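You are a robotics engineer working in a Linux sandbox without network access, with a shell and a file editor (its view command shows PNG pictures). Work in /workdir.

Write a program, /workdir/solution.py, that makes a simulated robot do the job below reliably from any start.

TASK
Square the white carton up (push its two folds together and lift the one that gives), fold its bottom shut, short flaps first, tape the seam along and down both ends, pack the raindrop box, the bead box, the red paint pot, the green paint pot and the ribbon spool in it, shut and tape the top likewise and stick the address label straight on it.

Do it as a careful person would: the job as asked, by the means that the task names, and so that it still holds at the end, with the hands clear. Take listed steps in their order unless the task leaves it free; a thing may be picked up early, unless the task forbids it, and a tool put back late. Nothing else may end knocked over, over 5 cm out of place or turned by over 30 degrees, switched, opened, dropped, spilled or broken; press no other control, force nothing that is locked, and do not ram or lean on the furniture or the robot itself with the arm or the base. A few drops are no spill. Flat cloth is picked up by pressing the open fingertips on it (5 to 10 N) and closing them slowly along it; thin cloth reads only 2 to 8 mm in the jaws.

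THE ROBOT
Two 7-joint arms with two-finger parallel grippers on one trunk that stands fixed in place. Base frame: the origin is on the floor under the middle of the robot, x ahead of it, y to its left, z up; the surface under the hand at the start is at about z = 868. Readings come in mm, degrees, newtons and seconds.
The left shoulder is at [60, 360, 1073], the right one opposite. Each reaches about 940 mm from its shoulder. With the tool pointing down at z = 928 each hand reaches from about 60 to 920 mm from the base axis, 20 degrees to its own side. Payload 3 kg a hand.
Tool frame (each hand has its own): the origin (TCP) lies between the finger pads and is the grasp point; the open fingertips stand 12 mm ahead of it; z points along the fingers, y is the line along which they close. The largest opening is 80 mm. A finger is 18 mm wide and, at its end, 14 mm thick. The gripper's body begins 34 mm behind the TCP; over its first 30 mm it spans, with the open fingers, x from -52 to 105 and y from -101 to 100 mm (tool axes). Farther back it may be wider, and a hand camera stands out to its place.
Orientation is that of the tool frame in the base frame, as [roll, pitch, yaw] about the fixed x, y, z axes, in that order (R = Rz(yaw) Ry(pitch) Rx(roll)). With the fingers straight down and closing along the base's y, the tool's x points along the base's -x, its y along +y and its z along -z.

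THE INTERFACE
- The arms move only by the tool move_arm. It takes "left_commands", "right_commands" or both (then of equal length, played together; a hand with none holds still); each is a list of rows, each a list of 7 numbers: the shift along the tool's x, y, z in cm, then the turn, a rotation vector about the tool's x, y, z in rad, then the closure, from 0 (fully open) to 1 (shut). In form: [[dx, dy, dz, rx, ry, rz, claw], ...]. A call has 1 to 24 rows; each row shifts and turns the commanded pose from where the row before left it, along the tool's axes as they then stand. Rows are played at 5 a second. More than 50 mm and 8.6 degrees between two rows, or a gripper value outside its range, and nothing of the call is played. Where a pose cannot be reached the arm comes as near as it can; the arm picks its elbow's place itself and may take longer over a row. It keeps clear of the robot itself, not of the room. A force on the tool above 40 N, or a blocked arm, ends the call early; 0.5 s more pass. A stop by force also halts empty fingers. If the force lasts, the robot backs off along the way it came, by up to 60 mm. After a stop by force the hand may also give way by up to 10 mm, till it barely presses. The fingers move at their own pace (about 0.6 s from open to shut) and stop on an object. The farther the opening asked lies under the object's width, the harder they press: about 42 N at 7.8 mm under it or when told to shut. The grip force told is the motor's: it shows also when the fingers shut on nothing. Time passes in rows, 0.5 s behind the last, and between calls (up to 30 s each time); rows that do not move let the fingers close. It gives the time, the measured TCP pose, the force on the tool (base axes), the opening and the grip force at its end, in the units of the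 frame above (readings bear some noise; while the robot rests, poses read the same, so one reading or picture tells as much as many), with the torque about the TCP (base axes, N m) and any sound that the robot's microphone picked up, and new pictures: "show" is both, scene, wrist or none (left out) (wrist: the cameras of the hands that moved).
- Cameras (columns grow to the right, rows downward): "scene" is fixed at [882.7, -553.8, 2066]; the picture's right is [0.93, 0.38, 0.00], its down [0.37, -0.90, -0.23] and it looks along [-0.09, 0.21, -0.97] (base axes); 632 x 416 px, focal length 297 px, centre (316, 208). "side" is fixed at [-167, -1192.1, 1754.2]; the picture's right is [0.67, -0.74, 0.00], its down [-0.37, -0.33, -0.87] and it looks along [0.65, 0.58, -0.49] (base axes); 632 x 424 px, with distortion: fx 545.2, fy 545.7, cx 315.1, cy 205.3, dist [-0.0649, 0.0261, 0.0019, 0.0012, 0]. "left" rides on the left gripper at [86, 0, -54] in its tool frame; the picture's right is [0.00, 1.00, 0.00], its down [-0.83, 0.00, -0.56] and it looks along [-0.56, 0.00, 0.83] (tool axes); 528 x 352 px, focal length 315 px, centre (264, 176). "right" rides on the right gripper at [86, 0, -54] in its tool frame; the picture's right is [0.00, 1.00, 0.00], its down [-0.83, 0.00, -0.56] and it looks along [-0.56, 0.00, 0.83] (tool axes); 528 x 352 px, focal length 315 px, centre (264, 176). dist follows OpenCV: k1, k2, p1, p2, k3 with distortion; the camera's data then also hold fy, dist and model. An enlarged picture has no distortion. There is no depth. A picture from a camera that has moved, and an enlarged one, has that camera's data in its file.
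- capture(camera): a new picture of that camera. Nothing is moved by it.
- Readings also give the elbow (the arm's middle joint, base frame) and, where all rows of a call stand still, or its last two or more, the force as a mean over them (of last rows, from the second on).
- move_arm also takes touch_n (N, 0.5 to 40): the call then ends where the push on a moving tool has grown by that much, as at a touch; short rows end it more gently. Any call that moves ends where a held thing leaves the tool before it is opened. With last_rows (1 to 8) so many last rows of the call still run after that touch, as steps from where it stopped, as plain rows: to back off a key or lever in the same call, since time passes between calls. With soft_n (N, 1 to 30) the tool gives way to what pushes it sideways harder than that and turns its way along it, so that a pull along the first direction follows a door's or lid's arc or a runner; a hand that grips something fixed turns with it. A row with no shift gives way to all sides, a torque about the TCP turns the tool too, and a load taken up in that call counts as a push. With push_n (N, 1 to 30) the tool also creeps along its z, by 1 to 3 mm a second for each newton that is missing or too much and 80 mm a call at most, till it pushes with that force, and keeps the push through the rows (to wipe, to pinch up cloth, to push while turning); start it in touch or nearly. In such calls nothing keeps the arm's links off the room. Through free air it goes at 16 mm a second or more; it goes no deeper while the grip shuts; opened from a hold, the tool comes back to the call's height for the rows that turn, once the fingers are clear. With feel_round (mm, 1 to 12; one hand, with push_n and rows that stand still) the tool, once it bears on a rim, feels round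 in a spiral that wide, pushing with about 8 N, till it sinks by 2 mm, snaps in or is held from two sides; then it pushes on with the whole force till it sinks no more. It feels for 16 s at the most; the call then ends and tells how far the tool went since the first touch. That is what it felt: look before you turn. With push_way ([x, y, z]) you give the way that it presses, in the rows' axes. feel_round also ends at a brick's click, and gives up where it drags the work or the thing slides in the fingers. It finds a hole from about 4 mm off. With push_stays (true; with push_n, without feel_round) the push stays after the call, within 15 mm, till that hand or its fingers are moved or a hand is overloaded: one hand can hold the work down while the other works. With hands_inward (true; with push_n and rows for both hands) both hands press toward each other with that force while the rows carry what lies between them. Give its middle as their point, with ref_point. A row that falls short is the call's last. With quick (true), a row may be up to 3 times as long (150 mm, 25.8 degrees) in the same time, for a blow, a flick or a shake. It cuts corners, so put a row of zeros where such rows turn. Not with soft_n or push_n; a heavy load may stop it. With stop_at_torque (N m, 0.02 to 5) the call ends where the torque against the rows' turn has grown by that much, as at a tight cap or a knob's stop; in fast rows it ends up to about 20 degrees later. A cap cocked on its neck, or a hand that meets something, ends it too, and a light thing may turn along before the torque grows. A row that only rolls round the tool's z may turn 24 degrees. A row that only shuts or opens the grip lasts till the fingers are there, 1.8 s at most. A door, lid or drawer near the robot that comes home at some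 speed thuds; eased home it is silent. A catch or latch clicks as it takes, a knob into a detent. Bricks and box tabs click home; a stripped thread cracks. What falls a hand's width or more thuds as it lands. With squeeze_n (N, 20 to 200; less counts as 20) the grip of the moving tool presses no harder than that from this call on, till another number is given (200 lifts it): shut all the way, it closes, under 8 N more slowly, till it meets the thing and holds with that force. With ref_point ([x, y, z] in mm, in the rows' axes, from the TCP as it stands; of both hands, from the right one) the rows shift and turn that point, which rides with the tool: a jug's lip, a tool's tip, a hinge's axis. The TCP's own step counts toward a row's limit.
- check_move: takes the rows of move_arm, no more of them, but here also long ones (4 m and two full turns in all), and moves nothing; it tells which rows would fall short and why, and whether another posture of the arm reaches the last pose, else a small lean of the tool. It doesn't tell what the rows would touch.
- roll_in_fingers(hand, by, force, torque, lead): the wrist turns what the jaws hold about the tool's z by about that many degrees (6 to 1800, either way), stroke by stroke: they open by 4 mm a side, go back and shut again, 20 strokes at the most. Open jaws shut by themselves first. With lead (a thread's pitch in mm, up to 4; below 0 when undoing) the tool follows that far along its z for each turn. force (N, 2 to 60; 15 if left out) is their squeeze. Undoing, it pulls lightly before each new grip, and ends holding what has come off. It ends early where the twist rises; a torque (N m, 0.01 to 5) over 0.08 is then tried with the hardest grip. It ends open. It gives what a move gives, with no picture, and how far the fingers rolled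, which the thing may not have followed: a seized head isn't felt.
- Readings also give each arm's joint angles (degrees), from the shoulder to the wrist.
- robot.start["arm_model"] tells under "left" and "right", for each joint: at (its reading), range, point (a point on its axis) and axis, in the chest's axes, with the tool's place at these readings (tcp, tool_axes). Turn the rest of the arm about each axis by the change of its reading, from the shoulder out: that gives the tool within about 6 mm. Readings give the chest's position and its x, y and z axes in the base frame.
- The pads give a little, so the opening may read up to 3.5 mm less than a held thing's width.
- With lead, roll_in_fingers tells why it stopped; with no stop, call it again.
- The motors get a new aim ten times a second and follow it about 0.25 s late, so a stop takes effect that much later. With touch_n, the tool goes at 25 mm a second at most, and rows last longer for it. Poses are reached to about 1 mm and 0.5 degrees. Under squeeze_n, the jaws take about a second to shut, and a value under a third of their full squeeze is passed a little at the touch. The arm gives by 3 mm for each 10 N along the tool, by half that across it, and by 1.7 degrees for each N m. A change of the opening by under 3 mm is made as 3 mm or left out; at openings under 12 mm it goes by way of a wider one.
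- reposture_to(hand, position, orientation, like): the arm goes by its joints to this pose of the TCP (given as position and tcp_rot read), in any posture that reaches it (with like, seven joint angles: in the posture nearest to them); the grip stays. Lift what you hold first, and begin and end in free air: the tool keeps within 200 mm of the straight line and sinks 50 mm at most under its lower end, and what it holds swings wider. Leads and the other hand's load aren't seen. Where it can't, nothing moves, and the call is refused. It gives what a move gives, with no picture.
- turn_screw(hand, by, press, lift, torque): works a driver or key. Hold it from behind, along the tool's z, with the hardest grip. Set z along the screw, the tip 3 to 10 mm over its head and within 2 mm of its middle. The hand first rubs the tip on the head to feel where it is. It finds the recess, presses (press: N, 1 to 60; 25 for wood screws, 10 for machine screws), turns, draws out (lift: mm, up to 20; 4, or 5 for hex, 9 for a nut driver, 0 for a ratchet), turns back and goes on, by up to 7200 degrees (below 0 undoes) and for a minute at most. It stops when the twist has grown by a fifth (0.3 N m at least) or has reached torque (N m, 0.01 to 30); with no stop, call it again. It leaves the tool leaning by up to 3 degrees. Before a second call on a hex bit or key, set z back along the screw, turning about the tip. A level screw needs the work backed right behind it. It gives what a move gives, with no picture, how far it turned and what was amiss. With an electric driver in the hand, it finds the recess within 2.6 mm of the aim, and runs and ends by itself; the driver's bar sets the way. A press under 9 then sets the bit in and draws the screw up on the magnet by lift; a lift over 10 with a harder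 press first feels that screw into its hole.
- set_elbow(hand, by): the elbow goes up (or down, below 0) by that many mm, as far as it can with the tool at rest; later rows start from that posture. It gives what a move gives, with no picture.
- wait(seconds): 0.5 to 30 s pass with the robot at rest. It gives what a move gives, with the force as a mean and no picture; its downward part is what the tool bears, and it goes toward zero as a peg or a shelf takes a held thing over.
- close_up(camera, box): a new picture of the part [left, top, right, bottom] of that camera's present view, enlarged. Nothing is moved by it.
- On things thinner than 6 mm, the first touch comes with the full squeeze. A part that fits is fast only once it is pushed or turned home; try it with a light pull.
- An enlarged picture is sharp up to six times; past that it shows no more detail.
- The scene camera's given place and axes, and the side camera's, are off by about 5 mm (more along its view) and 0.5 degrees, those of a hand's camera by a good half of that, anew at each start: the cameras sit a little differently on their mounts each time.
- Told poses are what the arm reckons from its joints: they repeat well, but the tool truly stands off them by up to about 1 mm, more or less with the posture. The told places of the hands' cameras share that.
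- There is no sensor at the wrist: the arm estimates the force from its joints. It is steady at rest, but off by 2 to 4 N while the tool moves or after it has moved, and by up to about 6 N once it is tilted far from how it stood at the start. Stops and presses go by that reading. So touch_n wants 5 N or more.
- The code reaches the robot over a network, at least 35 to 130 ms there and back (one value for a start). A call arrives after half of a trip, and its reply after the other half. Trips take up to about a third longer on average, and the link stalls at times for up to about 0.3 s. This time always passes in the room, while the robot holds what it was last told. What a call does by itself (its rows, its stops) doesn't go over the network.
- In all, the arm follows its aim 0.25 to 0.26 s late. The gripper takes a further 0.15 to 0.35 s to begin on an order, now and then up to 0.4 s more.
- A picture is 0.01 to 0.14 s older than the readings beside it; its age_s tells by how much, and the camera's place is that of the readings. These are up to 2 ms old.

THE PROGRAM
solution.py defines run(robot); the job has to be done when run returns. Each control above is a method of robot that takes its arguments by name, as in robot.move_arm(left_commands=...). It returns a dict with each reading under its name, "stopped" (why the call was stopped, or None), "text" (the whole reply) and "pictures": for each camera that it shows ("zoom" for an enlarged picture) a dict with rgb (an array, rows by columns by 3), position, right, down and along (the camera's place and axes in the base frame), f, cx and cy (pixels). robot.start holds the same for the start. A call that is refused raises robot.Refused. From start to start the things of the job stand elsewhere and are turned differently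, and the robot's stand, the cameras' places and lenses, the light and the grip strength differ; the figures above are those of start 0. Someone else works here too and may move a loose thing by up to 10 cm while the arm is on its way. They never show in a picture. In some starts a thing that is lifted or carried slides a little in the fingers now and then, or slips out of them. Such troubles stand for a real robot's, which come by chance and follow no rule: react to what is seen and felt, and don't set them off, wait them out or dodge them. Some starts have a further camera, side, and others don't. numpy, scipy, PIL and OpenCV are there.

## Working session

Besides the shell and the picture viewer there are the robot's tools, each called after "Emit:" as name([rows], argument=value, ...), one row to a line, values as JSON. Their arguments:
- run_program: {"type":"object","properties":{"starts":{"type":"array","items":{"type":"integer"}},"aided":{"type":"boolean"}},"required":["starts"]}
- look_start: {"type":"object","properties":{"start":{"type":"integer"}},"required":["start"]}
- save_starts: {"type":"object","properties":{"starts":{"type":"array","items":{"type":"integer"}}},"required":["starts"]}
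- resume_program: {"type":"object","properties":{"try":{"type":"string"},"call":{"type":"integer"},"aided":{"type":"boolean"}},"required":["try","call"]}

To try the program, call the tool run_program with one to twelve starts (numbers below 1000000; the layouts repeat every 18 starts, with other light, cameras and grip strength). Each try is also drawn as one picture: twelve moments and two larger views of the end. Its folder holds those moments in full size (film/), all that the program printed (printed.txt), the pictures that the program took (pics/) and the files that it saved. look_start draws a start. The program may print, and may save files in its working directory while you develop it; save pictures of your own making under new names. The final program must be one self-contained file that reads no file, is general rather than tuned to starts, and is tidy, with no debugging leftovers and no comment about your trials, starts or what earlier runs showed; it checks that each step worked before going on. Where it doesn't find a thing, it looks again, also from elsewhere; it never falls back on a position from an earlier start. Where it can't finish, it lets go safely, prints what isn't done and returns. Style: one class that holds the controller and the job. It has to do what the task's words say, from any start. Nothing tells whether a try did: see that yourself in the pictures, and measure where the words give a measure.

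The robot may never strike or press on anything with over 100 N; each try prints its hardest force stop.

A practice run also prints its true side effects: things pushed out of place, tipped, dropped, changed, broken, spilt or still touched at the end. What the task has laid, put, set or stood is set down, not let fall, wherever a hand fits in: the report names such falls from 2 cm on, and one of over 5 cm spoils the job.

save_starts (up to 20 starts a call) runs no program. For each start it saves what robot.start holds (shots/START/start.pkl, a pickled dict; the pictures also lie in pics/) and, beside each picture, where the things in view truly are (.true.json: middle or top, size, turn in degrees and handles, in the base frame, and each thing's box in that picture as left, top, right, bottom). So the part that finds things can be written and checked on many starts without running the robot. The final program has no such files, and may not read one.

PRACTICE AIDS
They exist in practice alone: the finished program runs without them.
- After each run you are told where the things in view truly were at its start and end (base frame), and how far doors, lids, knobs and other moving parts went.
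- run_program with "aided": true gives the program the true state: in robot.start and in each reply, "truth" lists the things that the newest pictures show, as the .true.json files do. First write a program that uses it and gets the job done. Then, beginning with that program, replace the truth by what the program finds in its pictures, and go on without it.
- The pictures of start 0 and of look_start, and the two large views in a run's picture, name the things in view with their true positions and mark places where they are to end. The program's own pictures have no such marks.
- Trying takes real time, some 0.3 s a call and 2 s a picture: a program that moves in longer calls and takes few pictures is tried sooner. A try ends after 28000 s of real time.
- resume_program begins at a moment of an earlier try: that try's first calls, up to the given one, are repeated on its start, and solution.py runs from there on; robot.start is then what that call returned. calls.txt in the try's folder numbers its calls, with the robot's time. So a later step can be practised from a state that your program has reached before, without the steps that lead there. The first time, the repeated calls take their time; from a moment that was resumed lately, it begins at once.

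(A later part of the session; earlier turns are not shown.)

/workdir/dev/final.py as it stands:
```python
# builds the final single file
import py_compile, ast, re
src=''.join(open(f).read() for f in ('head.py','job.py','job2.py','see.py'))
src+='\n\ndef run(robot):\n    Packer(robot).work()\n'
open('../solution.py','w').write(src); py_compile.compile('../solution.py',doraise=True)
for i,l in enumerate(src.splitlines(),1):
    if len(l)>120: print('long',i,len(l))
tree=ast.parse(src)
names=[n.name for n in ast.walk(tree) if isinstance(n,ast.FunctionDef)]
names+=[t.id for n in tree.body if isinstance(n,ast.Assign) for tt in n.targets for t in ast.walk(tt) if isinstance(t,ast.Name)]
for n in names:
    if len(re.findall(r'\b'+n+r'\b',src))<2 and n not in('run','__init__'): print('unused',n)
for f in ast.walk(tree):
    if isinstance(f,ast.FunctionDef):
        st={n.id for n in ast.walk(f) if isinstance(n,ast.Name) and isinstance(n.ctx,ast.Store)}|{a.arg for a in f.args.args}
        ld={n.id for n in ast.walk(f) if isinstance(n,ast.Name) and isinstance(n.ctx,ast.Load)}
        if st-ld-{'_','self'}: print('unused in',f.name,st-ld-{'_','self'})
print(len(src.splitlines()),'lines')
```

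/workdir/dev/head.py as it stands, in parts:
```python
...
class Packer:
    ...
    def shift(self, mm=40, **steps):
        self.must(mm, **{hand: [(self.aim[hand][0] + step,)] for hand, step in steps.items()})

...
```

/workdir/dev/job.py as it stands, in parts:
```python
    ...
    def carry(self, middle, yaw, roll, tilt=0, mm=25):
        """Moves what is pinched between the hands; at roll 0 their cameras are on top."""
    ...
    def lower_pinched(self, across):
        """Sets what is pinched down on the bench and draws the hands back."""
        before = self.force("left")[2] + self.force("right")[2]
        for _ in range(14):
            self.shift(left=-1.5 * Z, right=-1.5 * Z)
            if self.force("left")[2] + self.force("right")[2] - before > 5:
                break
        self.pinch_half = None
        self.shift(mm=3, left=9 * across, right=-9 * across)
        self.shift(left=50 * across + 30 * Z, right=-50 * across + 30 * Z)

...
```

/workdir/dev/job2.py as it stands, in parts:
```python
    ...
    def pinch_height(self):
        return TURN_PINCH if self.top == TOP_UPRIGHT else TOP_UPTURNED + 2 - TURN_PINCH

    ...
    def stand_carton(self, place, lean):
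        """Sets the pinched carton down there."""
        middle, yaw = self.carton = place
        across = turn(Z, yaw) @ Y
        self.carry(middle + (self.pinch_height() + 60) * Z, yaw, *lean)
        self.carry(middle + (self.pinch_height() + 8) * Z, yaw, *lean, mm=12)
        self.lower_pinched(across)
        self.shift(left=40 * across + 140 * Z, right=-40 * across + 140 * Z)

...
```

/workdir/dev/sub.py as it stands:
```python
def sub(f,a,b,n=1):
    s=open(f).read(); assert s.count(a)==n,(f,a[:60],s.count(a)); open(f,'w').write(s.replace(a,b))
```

```bash
cd /workdir; sed -n 1290,1645p solution.py
```

```text
            if share([self.view("left")], "paper", self.label_shape((middle[0], middle[1], yaw))) < 0.3:
                return
            self.must(left=[at(-90, 170, 40, slope=60)])
        raise Stuck("could not peel the label off")

    def stick_label(self):
        """Lays the label lengthwise on the left flap, far end first, and presses it down all over."""
        s, c = sincos(45)

        def crease_at(x, z):
            """The stiff piece in the jaws ends there."""
            return self.at(x - 41 * c, LABEL_PLACE, z + 2 + 41 * s, frame(turn(Y, 45) @ X, Y))

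        self.must(left=[crease_at(20, 110)])
        self.must(mm=6, left=[crease_at(20, 76)] + [crease_at(58 - 80 * sincos(a)[1], 80 * sincos(a)[0])
                                                   for a in (55, 40, 30, 20, 10, 4)])
        if self.feel("left", -Z, 5, 24) is None:
            raise Stuck("the label did not meet the carton")
        self.jaws("left", 12)
        self.shift(mm=5, left=turn(Z, self.carton[1]) @ vec(-40, 0, 14))
        self.must(left=[self.at(-50, LABEL_PLACE, 70, down(-90)), self.at(48, LABEL_PLACE, 50, down(), 54)])
        for opening in (54, 0):
            self.must(left=[self.at(48, LABEL_PLACE, 12, down(), opening, back=TIP)] * 4)
            self.must(mm=5, left=[self.at(48, LABEL_PLACE, 5, down(), back=TIP)])
            gone = self.feel("left", -Z, 12, 18)
            if gone is None:
                raise Stuck("the label was not felt")
            for x in (48, 24, 0, -24, -48):
                self.move(mm=10, left=[self.at(x, LABEL_PLACE, 5 - gone + z, down(), back=TIP)
                                       for z in (14, 8, 6, 4, 2, 0, 0, 0, 14)])
        self.rise("left", self.at(0, 0, 120)[2])

    def put_label_on(self):
        self.clear_feeder()
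        self.peel_label()
        self.stick_label()
        self.find_carton()
        if not self.label_shows():
            raise Stuck("the label is not seen on the carton")

    # ----------------------------------------------------------------- the job

    def work(self):
        steps = [("square the carton up", self.survey, self.choose_places, self.erect),
                 ("fold its bottom shut", self.fold_shut),
                 ("tape its bottom", self.tape),
                 ("turn it over", self.turn_over, self.clear_bench, lambda: self.place_carton(self.packing, OPEN)),
                 *((f"pack the {name}", lambda name=name: self.pack(name)) for name in THINGS),
                 ("fold its top shut", self.fold_shut),
                 ("tape its top", self.tape),
                 ("stick the label on", self.put_label_on)]
        while steps and self.attempt(*steps[0][1:]):
            del steps[0]
        if steps:
            self.attempt(self.withdraw)
            print("Not done:", "; ".join(step[0] for step in steps))
        else:
            print("The carton is packed, taped and labelled.")

    # ------------------------------------------------------------------ seeing

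    def view(self, hand):
        """A picture from that hand's camera; its colours are logarithms, balanced on the bench's wood."""
        shot = self.robot.capture(camera=hand)["pictures"][hand]
        rgb = cv2.GaussianBlur(shot["rgb"].astype(np.float32), (0, 0), 0.8) + 4
        hsv = cv2.cvtColor(rgb / 255, cv2.COLOR_RGB2HSV)
        wood = (abs(hsv[..., 0] - 37) < 12) & (abs(hsv[..., 1] - 0.48) < 0.17)
        if wood.mean() > 0.12:
            self.wood[hand] = np.median(rgb[wood & (hsv[..., 2] >= np.median(hsv[wood, 2]))], axis=0)
        logs = np.log(rgb / self.wood[hand] * vec(1.26, 1, 0.66)).astype(np.float32)
        tool, free = self.pose(hand)[1], np.ones(wood.shape, np.float32)
        free[FINGER_ROW:] = 0
        return SimpleNamespace(
            hand=hand, tool=tool, eye=vec(*shot["position"]) + tool @ self.mount[hand],
            axes=np.array([shot["right"], shot["down"], shot["along"]]), focus=shot["f"],
            centre=vec(shot["cx"], shot["cy"]) - 0.5, free=free,
            red=logs[..., 0] - logs[..., 1], blue=logs[..., 2] - logs[..., 1],
            light=np.log(rgb.max(axis=2) / self.wood[hand][0]).astype(np.float32))

    def mount_offset(self, hand, views):
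        """How far the camera sits from where it is taken to be, by the open fingers' black pads."""
        view = views[-1]
        dark = np.max([each.light for each in views], axis=0) < -1
        dark[:FINGER_ROW - 10] = False
        labels, count = ndimage.label(ndimage.binary_opening(dark, np.ones((5, 5))))
        pads = sorted((np.argwhere(labels == k + 1) for k in range(count)), key=len)[-2:]
        if len(pads) < 2:
            return np.zeros(3)
        first, second = sorted(pads, key=lambda pad: pad[0, 1])
        a, b = first[:, 1].max() + 0.5, second[:, 1].min() - 0.5
        pixel = vec((a + b) / 2, (first[0, 0] + second[0, 0]) / 2 - 0.5)
        seen = vec(*(pixel - view.centre), view.focus) * 2 * PAD_CORNER[1] / max(b - a, 1)
        offset = PAD_CORNER * vec(1, 0, 1) - view.tool.T @ view.axes.T @ seen - CAMERA
        return offset - self.mount[hand] if norm(offset) < 25 else np.zeros(3)

    def peak(self, views, colours, height, size, region):
        """The place in the region (x0, x1, y0, y1) where a patch of that size has most of the colours."""
        xs, ys = np.arange(region[0], region[1], 3.0), np.arange(region[2], region[3], 3.0)
        grid = np.stack(np.meshgrid(xs, ys, [BENCH + height], indexing="ij"), axis=-1)[:, :, 0]
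        seen = sum(sample(view, view.free, grid) for view in views)
        plan = 1
        for rank, colour in enumerate(colours):
            amount = sum(sample(view, shade(view, colour), grid) for view in views) / np.maximum(seen, 1)
            amount = cv2.GaussianBlur(amount, (0, 0), size / 9, borderType=cv2.BORDER_CONSTANT)
            plan = plan * (np.minimum(amount, 0.25) + 0.05 if rank else amount)
        return grid[np.unravel_index(plan.argmax(), plan.shape)][:2]

    def see_edge(self, views):
        """x of the bench's front edge; its face reaches 30 mm down."""
        xs = np.arange(300.0, 700, 2)
        grid = np.stack(np.meshgrid(xs, np.arange(-600.0, 300, 6), [BENCH - 30], indexing="ij"), axis=-1)[:, :, 0]
        seen = sum(sample(view, view.free, grid) for view in views).sum(axis=1)
        top = sum(sample(view, np.maximum(shade(view, "wood"), shade(view, "paper")), grid) for view in views)
        return float(xs[np.cumsum((top.sum(axis=1) - 0.6 * seen)[::-1])[::-1].argmax()])

    def see_left_end(self, views):
        ys = np.arange(0.0, 560, 3)
        grid = np.stack(np.meshgrid(np.arange(180.0, 430, 6) + self.edge, ys, [BENCH]), axis=-1)[:, :, 0]
        brown = sum(sample(view, shade(view, "brown") - 0.45 * view.free, grid) for view in views)
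        return float(ys[np.cumsum(brown.sum(axis=1)[::-1])[::-1].argmax()])

    def flat_shape(self, p):
        return [block(p, p[2], FLAT, BENCH + 3, BENCH + 10)]

    def gun_shape(self, p):
        """Its red hub and handle."""
        return [drum(p[:2] + (turn(Z, p[2]) @ GUN_ROLL)[:2], 36, BENCH + 53, BENCH + 54),
                block(p, p[2], (-152, -23, -25, -5), BENCH + 16, BENCH + 43)]

    def label_shape(self, p):
        return [block(p, p[2], LABEL, BENCH + LABEL_HEIGHT, BENCH + LABEL_HEIGHT)]

    def carton_shape(self, p):
        """After x, y, yaw and skew come the angles of the flaps that stand up: long ones first."""
        M = turn(Z, p[2]) @ np.column_stack([X, turn(Z, p[3]) @ Y, Z])
        solids = [block(0 * Z, 0, BODY, -self.top, 0)]
        for out, angle in zip((Y, -Y, X, -X), p[4:]):
            s, c = sincos(angle)
            reach, half = (LONG_HINGE, 114) if out[1] else (SHORT_HINGE, 98)
            solids.append(np.array([out * (reach - s * up + c * thick) + Z * (c * up + s * thick - 4 * abs(out[0]))
                                    + vec(-out[1], out[0], 0) * along
                                    for up in (0, FLAP) for thick in (-1.8, 1.8) for along in (-half, half)]))
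        return [solid @ M.T + (p[0], p[1], BENCH + self.top) for solid in solids]

    def see_flat(self, views):
        x, y = self.peak(views, ["white"], 10, 300, (self.edge, self.edge + 340, -800, 200))
        p = fit(views, {"white": 2}, self.flat_shape,
                [(x, y + dy, yaw) for dy in (40, 100, 160) for yaw in (-15, 0, 15)], (25, 25, 6))
        return (vec(p[0], p[1], BENCH), p[2]) if share(views, "white", self.flat_shape(p)) > 0.85 else None

    def see_gun(self, views):
        def by_hub(p):
            return vec(*(p[:2] - (turn(Z, p[2]) @ GUN_ROLL)[:2]), p[2])

        x, y = self.peak(views, ["red"], 53, 70, (self.edge, self.edge + 400, -950, -300))
        p = by_hub(fit(views, {"red": 2}, lambda p: self.gun_shape(by_hub(p)),
                       [(x, y, yaw) for yaw in range(-90, 91, 4)], (8, 8, 3)))
        return (vec(p[0], p[1], BENCH + 29), p[2]) if share(views, "red", self.gun_shape(p)) > 0.7 else None

    def see_label(self, views):
        """The white sheet on the dark feeder."""
        x, y = self.peak(views, ["dark"], 45, 150, (self.edge + 150, self.edge + 500, -300, 350))
        z = BENCH + LABEL_HEIGHT
        rough = fit(views, {"dark": 2, "white": 1}, lambda p: [block(p, p[2], FEEDER, BENCH, z)],
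                    [(x + dx, y + dy, yaw) for dx in range(-60, 61, 20) for dy in (-30, 0, 30) for yaw in (-30, 0, 30)],
                    (15, 15, 10))
        p = fit(views, {"paper": 2}, self.label_shape,
                [(rough[0], rough[1], wrap(rough[2] + by, 90)) for by in range(-30, 31, 10)], (10, 10, 6))
        found = share(views, "paper", self.label_shape(p)) > 0.65 and norm(rough[:2] - p[:2]) < 45
        return (vec(p[0], p[1], z), p[2]) if found else None

    def thing_shape(self, name, size, p):
        """An upright pot shows its colour on the lid alone."""
        width, length, height, is_round = size
        if is_round:
            lid = "pot" in name and name not in self.fallen
            return [drum(p, width / 2, BENCH + (height - 10 if lid else 0), BENCH + height)]
        if THINGS[name][3]:
            lying = drum(0 * Z, width / 2, -length / 2, length / 2) @ (turn(Z, p[2]) @ turn(Y, 90)).T
            return [lying + (p[0], p[1], BENCH + height / 2)]
        return [block(p, p[2], (-length / 2, length / 2, -width / 2, width / 2), BENCH, BENCH + height)]

    def see_thing(self, name, views, region):
        """By its colour, with little weight on its white parts; notes on which side a fallen one lies."""
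        width, length, height, is_round = THINGS[name]
        sizes, colours = [THINGS[name]], {COLOURS[name]: 2, "white": 1.1}
        if name in self.fallen:
            colours["white"] = 1.6
            sizes += [(width, height, width, False)] if is_round else [
                (height, length, width, False), (height, width, length, False)]
        x, y = self.peak(views, [COLOURS[name], "white"], height - 8, length, region)
        fits = []
        for size in sizes:
            shape, count = functools.partial(self.thing_shape, name, size), 2 if size[3] else 3
            guesses = [(x + dx, y + dy, yaw)[:count] for dx in (-10, 0, 10) for dy in (-10, 0, 10)
                       for yaw in ([0] if size[3] else range(-90, 90, 20))]
            p = fit(views, colours, shape, guesses, (5, 5, 10)[:count])
            if not size[3]:
                corners = outline(p, p[2], *around((0, 0), (size[1] - size[0]) / 2))
                p = fit(views, colours, shape, [p, *((*corner, p[2] + 90) for corner in corners)], (5, 5, 10))
            likely = 1.15 if size == self.size[name] else 1
            fits.append((likely * cover(views, scores(views, colours), shape(p))[0], size, (*p, 0)))
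        _, size, p = max(fits)
        if share(views, COLOURS[name], self.thing_shape(name, size, p)) < (0.15 if name in self.fallen else 0.25):
            return None
        self.size[name] = size
        return vec(p[0], p[1], BENCH), p[2]

    def see_carton(self, views):
        """Near where it was: its place, its skew and the angles of its flaps."""
        (x, y, _), yaw = self.carton
        guesses = [(x + dx, y + dy, yaw + by, 0) for dx in (-80, -40, 0, 40, 80) for dy in (-80, -40, 0, 40, 80)
                   for by in (-15, 0, 15)]
        p = fit(views, {"white": 2}, lambda p: self.carton_shape([*p, *self.flaps]), guesses, (15, 15, 6, 6))
        p = vec(*p, *self.flaps)
        if self.flaps == AJAR:
            guesses = [(*p[:4], *pair) for pair in itertools.product((-15, 47, 88), repeat=2)]
            p = fit(views, {"white": 2}, self.carton_shape, guesses, (4, 4, 2, 2, 6, 6))
        self.views = views
        found = share(views, "white", self.carton_shape(p)) > 0.7
        return ((vec(p[0], p[1], BENCH), p[2]), p[3], p[4:]) if found else None

    def stayed(self, place, shape, colour, *hands):
        """Whether a thing still lies under the hands that are about to take it."""
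        views, before = [self.view(hand) for hand in hands], vec(*place[0][:2], place[1])
        p = fit(views, {colour: 2}, shape, [before], (8, 8, 3))
        return share(views, colour, shape(p)) > 0.6 and (abs(p - before) < (16, 12, 5)).all()

    def handle_width(self):
        """Of the tape gun in the right hand, in pixels, along the upper rows of that hand's picture."""
        view = self.view("right")
        red = ndimage.binary_closing((view.red + view.blue)[:30] > 0.25, np.ones((1, 9)))
        middle = round(view.centre[0])
        widths = red[:, middle:].cumprod(axis=1).sum(axis=1) + red[:, middle - 1::-1].cumprod(axis=1).sum(axis=1)
        return max(float(np.median(widths)), 1)

    def patch(self, xs, ys, zs):
        """A block in the carton's frame."""
        return [np.array([self.at(*corner) for corner in itertools.product(xs, ys, zs)])]

    def tape_shows(self):
        """All along the seam, and on the near end, which the right hand's camera faces."""
        pieces = [self.patch((x, x + 50), (-10, 10), (2,)) for x in (-100, -50, 0, 50)]
        return (all(share(self.views, "tape", piece) > 0.7 for piece in pieces)
                and share(self.views[1:], "tape", self.patch((-HALF_LONG,), (-10, 10), (-42, -4))) > 0.7)

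    def label_shows(self):
        """Its print makes the flap's light uneven."""
        grid = np.array([[self.at(x, LABEL_PLACE + y, 2) for x in range(-50, 51, 2)] for y in range(-20, 40, 2)])
        return all(sample(view, view.light, grid).std() > 0.04 for view in self.views)

    def lies_inside(self, name):
        """Looks down into the open carton for a thing's colour, from where the hand is and then from all sides."""
        inside = self.patch((-110, 110), (-95, 95), (-self.top, -40))
        for yaw in (None, 90, -90):
            if yaw:
                self.travel("left", self.carton[0], self.carton[1] + yaw, 80)
            self.move(left=[(None,)] * 2)
            view = self.view("left")
            if cover([view], [shade(view, COLOURS[name])], inside)[0] > 150:
                return True
        return False

    # ----------------------------------------------------------------- looking

    def look(self, target, pitch, distance, **azimuths):
        """Views of a point by the named hands, looking along their azimuths, `pitch` off the vertical."""
        ways = {}
        for hand, way in azimuths.items():
            M, (s, c) = turn(Z, way), sincos(pitch)
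            R = M @ turn(Y, CAMERA_PITCH - pitch - 8) @ down()
            p = (target[hand] if isinstance(target, dict) else target) - distance * M @ vec(s, 0, -c) - R @ CAMERA
            ways[hand] = self.swing(hand, p, way, 80)[:-1] + [(p, R, 80)] * 3
        self.move(**ways)
        return [self.view(hand) for hand in azimuths]

    def search(self, what, see, target, pitch, distance, **azimuths):
        """Looks at where a thing was, then from farther off and from other sides."""
        both = HANDS if len(azimuths) > 1 else ()
        for farther, aside in ((0, 0), (120, 0), (120, 20), (120, -20)):
            self.park(*both)
            views = self.look(target, pitch, distance + farther,
                              **{hand: way + aside for hand, way in azimuths.items()})
            self.park(*both)
            found = see(views)
            if found:
                return found
        raise Stuck(f"could not find the {what}")

    def survey(self):
        """Finds the bench's edge and everything on it, and where the cameras sit on the hands."""
        self.park(*HANDS)
        views = []
        for aside in (0, 170, -170):
            for x, y, pitch, distance, way in ((500, 0, 24, 480, 0), (700, 0, 44, 590, 0), (560, 130, 24, 500, 20)):
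                targets = {"left": vec(x, 60 + y + aside, BENCH), "right": vec(x, -480 + y + aside, BENCH)}
                views += self.look(targets, pitch, distance, left=way, right=way)
            for hand in HANDS:
                own = [view for view in views if view.hand == hand]
                offset = self.mount_offset(hand, own)
                self.mount[hand] = self.mount[hand] + offset
                for view in own:
                    view.eye += view.tool @ offset
            self.edge = self.see_edge(views)
            self.left_end = self.see_left_end(views)
            self.flat, self.gun, self.label = self.see_flat(views), self.see_gun(views), self.see_label(views)
            region = (self.edge, self.edge + 450, -330, self.left_end)
            self.things = {name: self.see_thing(name, views, region) for name in THINGS}
            places = {"carton": self.flat, "tape gun": self.gun, "label": self.label, **self.things}
            missing = [name for name, place in places.items() if place is None]
            if not missing:
                return
        raise Stuck("could not find the " + ", the ".join(missing))

    def find_flat(self):
        middle = self.flat[0] + turn(Z, self.flat[1]) @ vec(0, -100, 0)
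        self.flat = self.search("flat carton", self.see_flat, middle, 34, 480, left=-50, right=45)

    def find_carton(self):
        """Tells the angles of its flaps."""
        for _ in range(3):
            before = self.carton[0]
            self.carton, self.skew, angles = self.search(
                "carton", self.see_carton, before + 60 * Z, 42, 500, left=-50, right=50)
            if norm(self.carton[0] - before) < 40:
                break
        return angles

    def find_gun(self):
        for _ in range(3):
            before, yaw = self.gun
            self.gun = self.search("tape gun", self.see_gun, before - turn(Z, yaw) @ X * 30, 22, 310, right=yaw)
            if norm(self.gun[0] - before) < 25:
                return

    def find_label(self):
        self.label = self.search("label", self.see_label, self.label[0], 42, 340, left=azimuth("left", self.label[0]))

    def find_thing(self, name, hand):
        """Looks where it was, then along the bench."""
        self.park(*(other for other in HANDS if other != hand))
        self.rise(hand, BENCH + 125 if self.carton is None else OVER_FLAPS)
        for middle in [self.things[name][0]] + [vec(self.edge + 180, y, BENCH) for y in (200, -100)]:
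            with contextlib.suppress(Stuck):
                self.things[name] = self.search(name, lambda views: self.see_thing(name, views, around(middle, 220)),
                                                middle, 30, 420, **{hand: azimuth(hand, middle)})
                return
        raise Stuck(f"could not find the {name}")


def run(robot):
    Packer(robot).work()
```

```bash
cd /workdir/dev; cat > /tmp/ed.py <<'EOF'
from sub import sub
sub('job2.py', "self.carry(middle + (self.pinch_height() + 8) * Z, yaw, *lean, mm=12)", "self.carry(middle + (self.pinch_height() + 13) * Z, yaw, *lean, mm=12)")
sub('job.py', """        for _ in range(14):
            self.shift(left=-1.5 * Z, right=-1.5 * Z)""", """        for _ in range(18):
            self.shift(left=-1.5 * Z, right=-1.5 * Z)""")
EOF
cp /tmp/ed.py ./_ed.py; python3 _ed.py; rm _ed.py; python3 final.py; cat T; python3 -c "print([(s, s%18) for s in range(5004,5022)])"
```

```text
1641 lines
#!/usr/bin/env python3
# brief of the last N runs (or of named ones): only large SEE errors, stops, results
import sys,glob,re,os
runs=sorted(glob.glob('/workdir/runs/*')); a=sys.argv[1:]
runs=runs[-int(a[0]):] if len(a[0])<3 else [r for r in runs if os.path.basename(r)[:3] in a]
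for r in runs:
    print('##',os.path.basename(r)); stage=''; seen=set()
    for l in open(r+'/log.txt'):
        l=re.sub(r' +',' ',l.rstrip().replace('np.float64','').replace('array','')).replace('[ ','[').split('|')[0]
        if l.startswith('=='): stage=l.split()[1]; continue
        if l.startswith('SEE'):
            m=re.search(r'\d \[([-\d. ]+)\]',l)
            if m:
                e=[abs(float(x)) for x in m.group(1).split()]
                if max(e[:2])<(12 if stage=='plan' else 6) and e[2]<(8 if stage=='plan' else 2.5): continue
            elif 'no truth' in l and 'gun' in l: continue
        elif not re.search('STOP|SHORT|STUCK|^whole False|^label|^NOTE',l) or 'search.look' in l and 'stretched' in l: continue
        key=re.sub(r'[-\d. ]+','',l)[:45]
        if key in seen and not l.startswith('SEE carton'): continue
        seen.add(key); print(stage,l[:150])
[(5004, 0), (5005, 1), (5006, 2), (5007, 3), (5008, 4), (5009, 5), (5010, 6), (5011, 7), (5012, 8), (5013, 9), (5014, 10), (5015, 11), (5016, 12), (5017, 13), (5018, 14), (5019, 15), (5020, 16), (5021, 17)]
```

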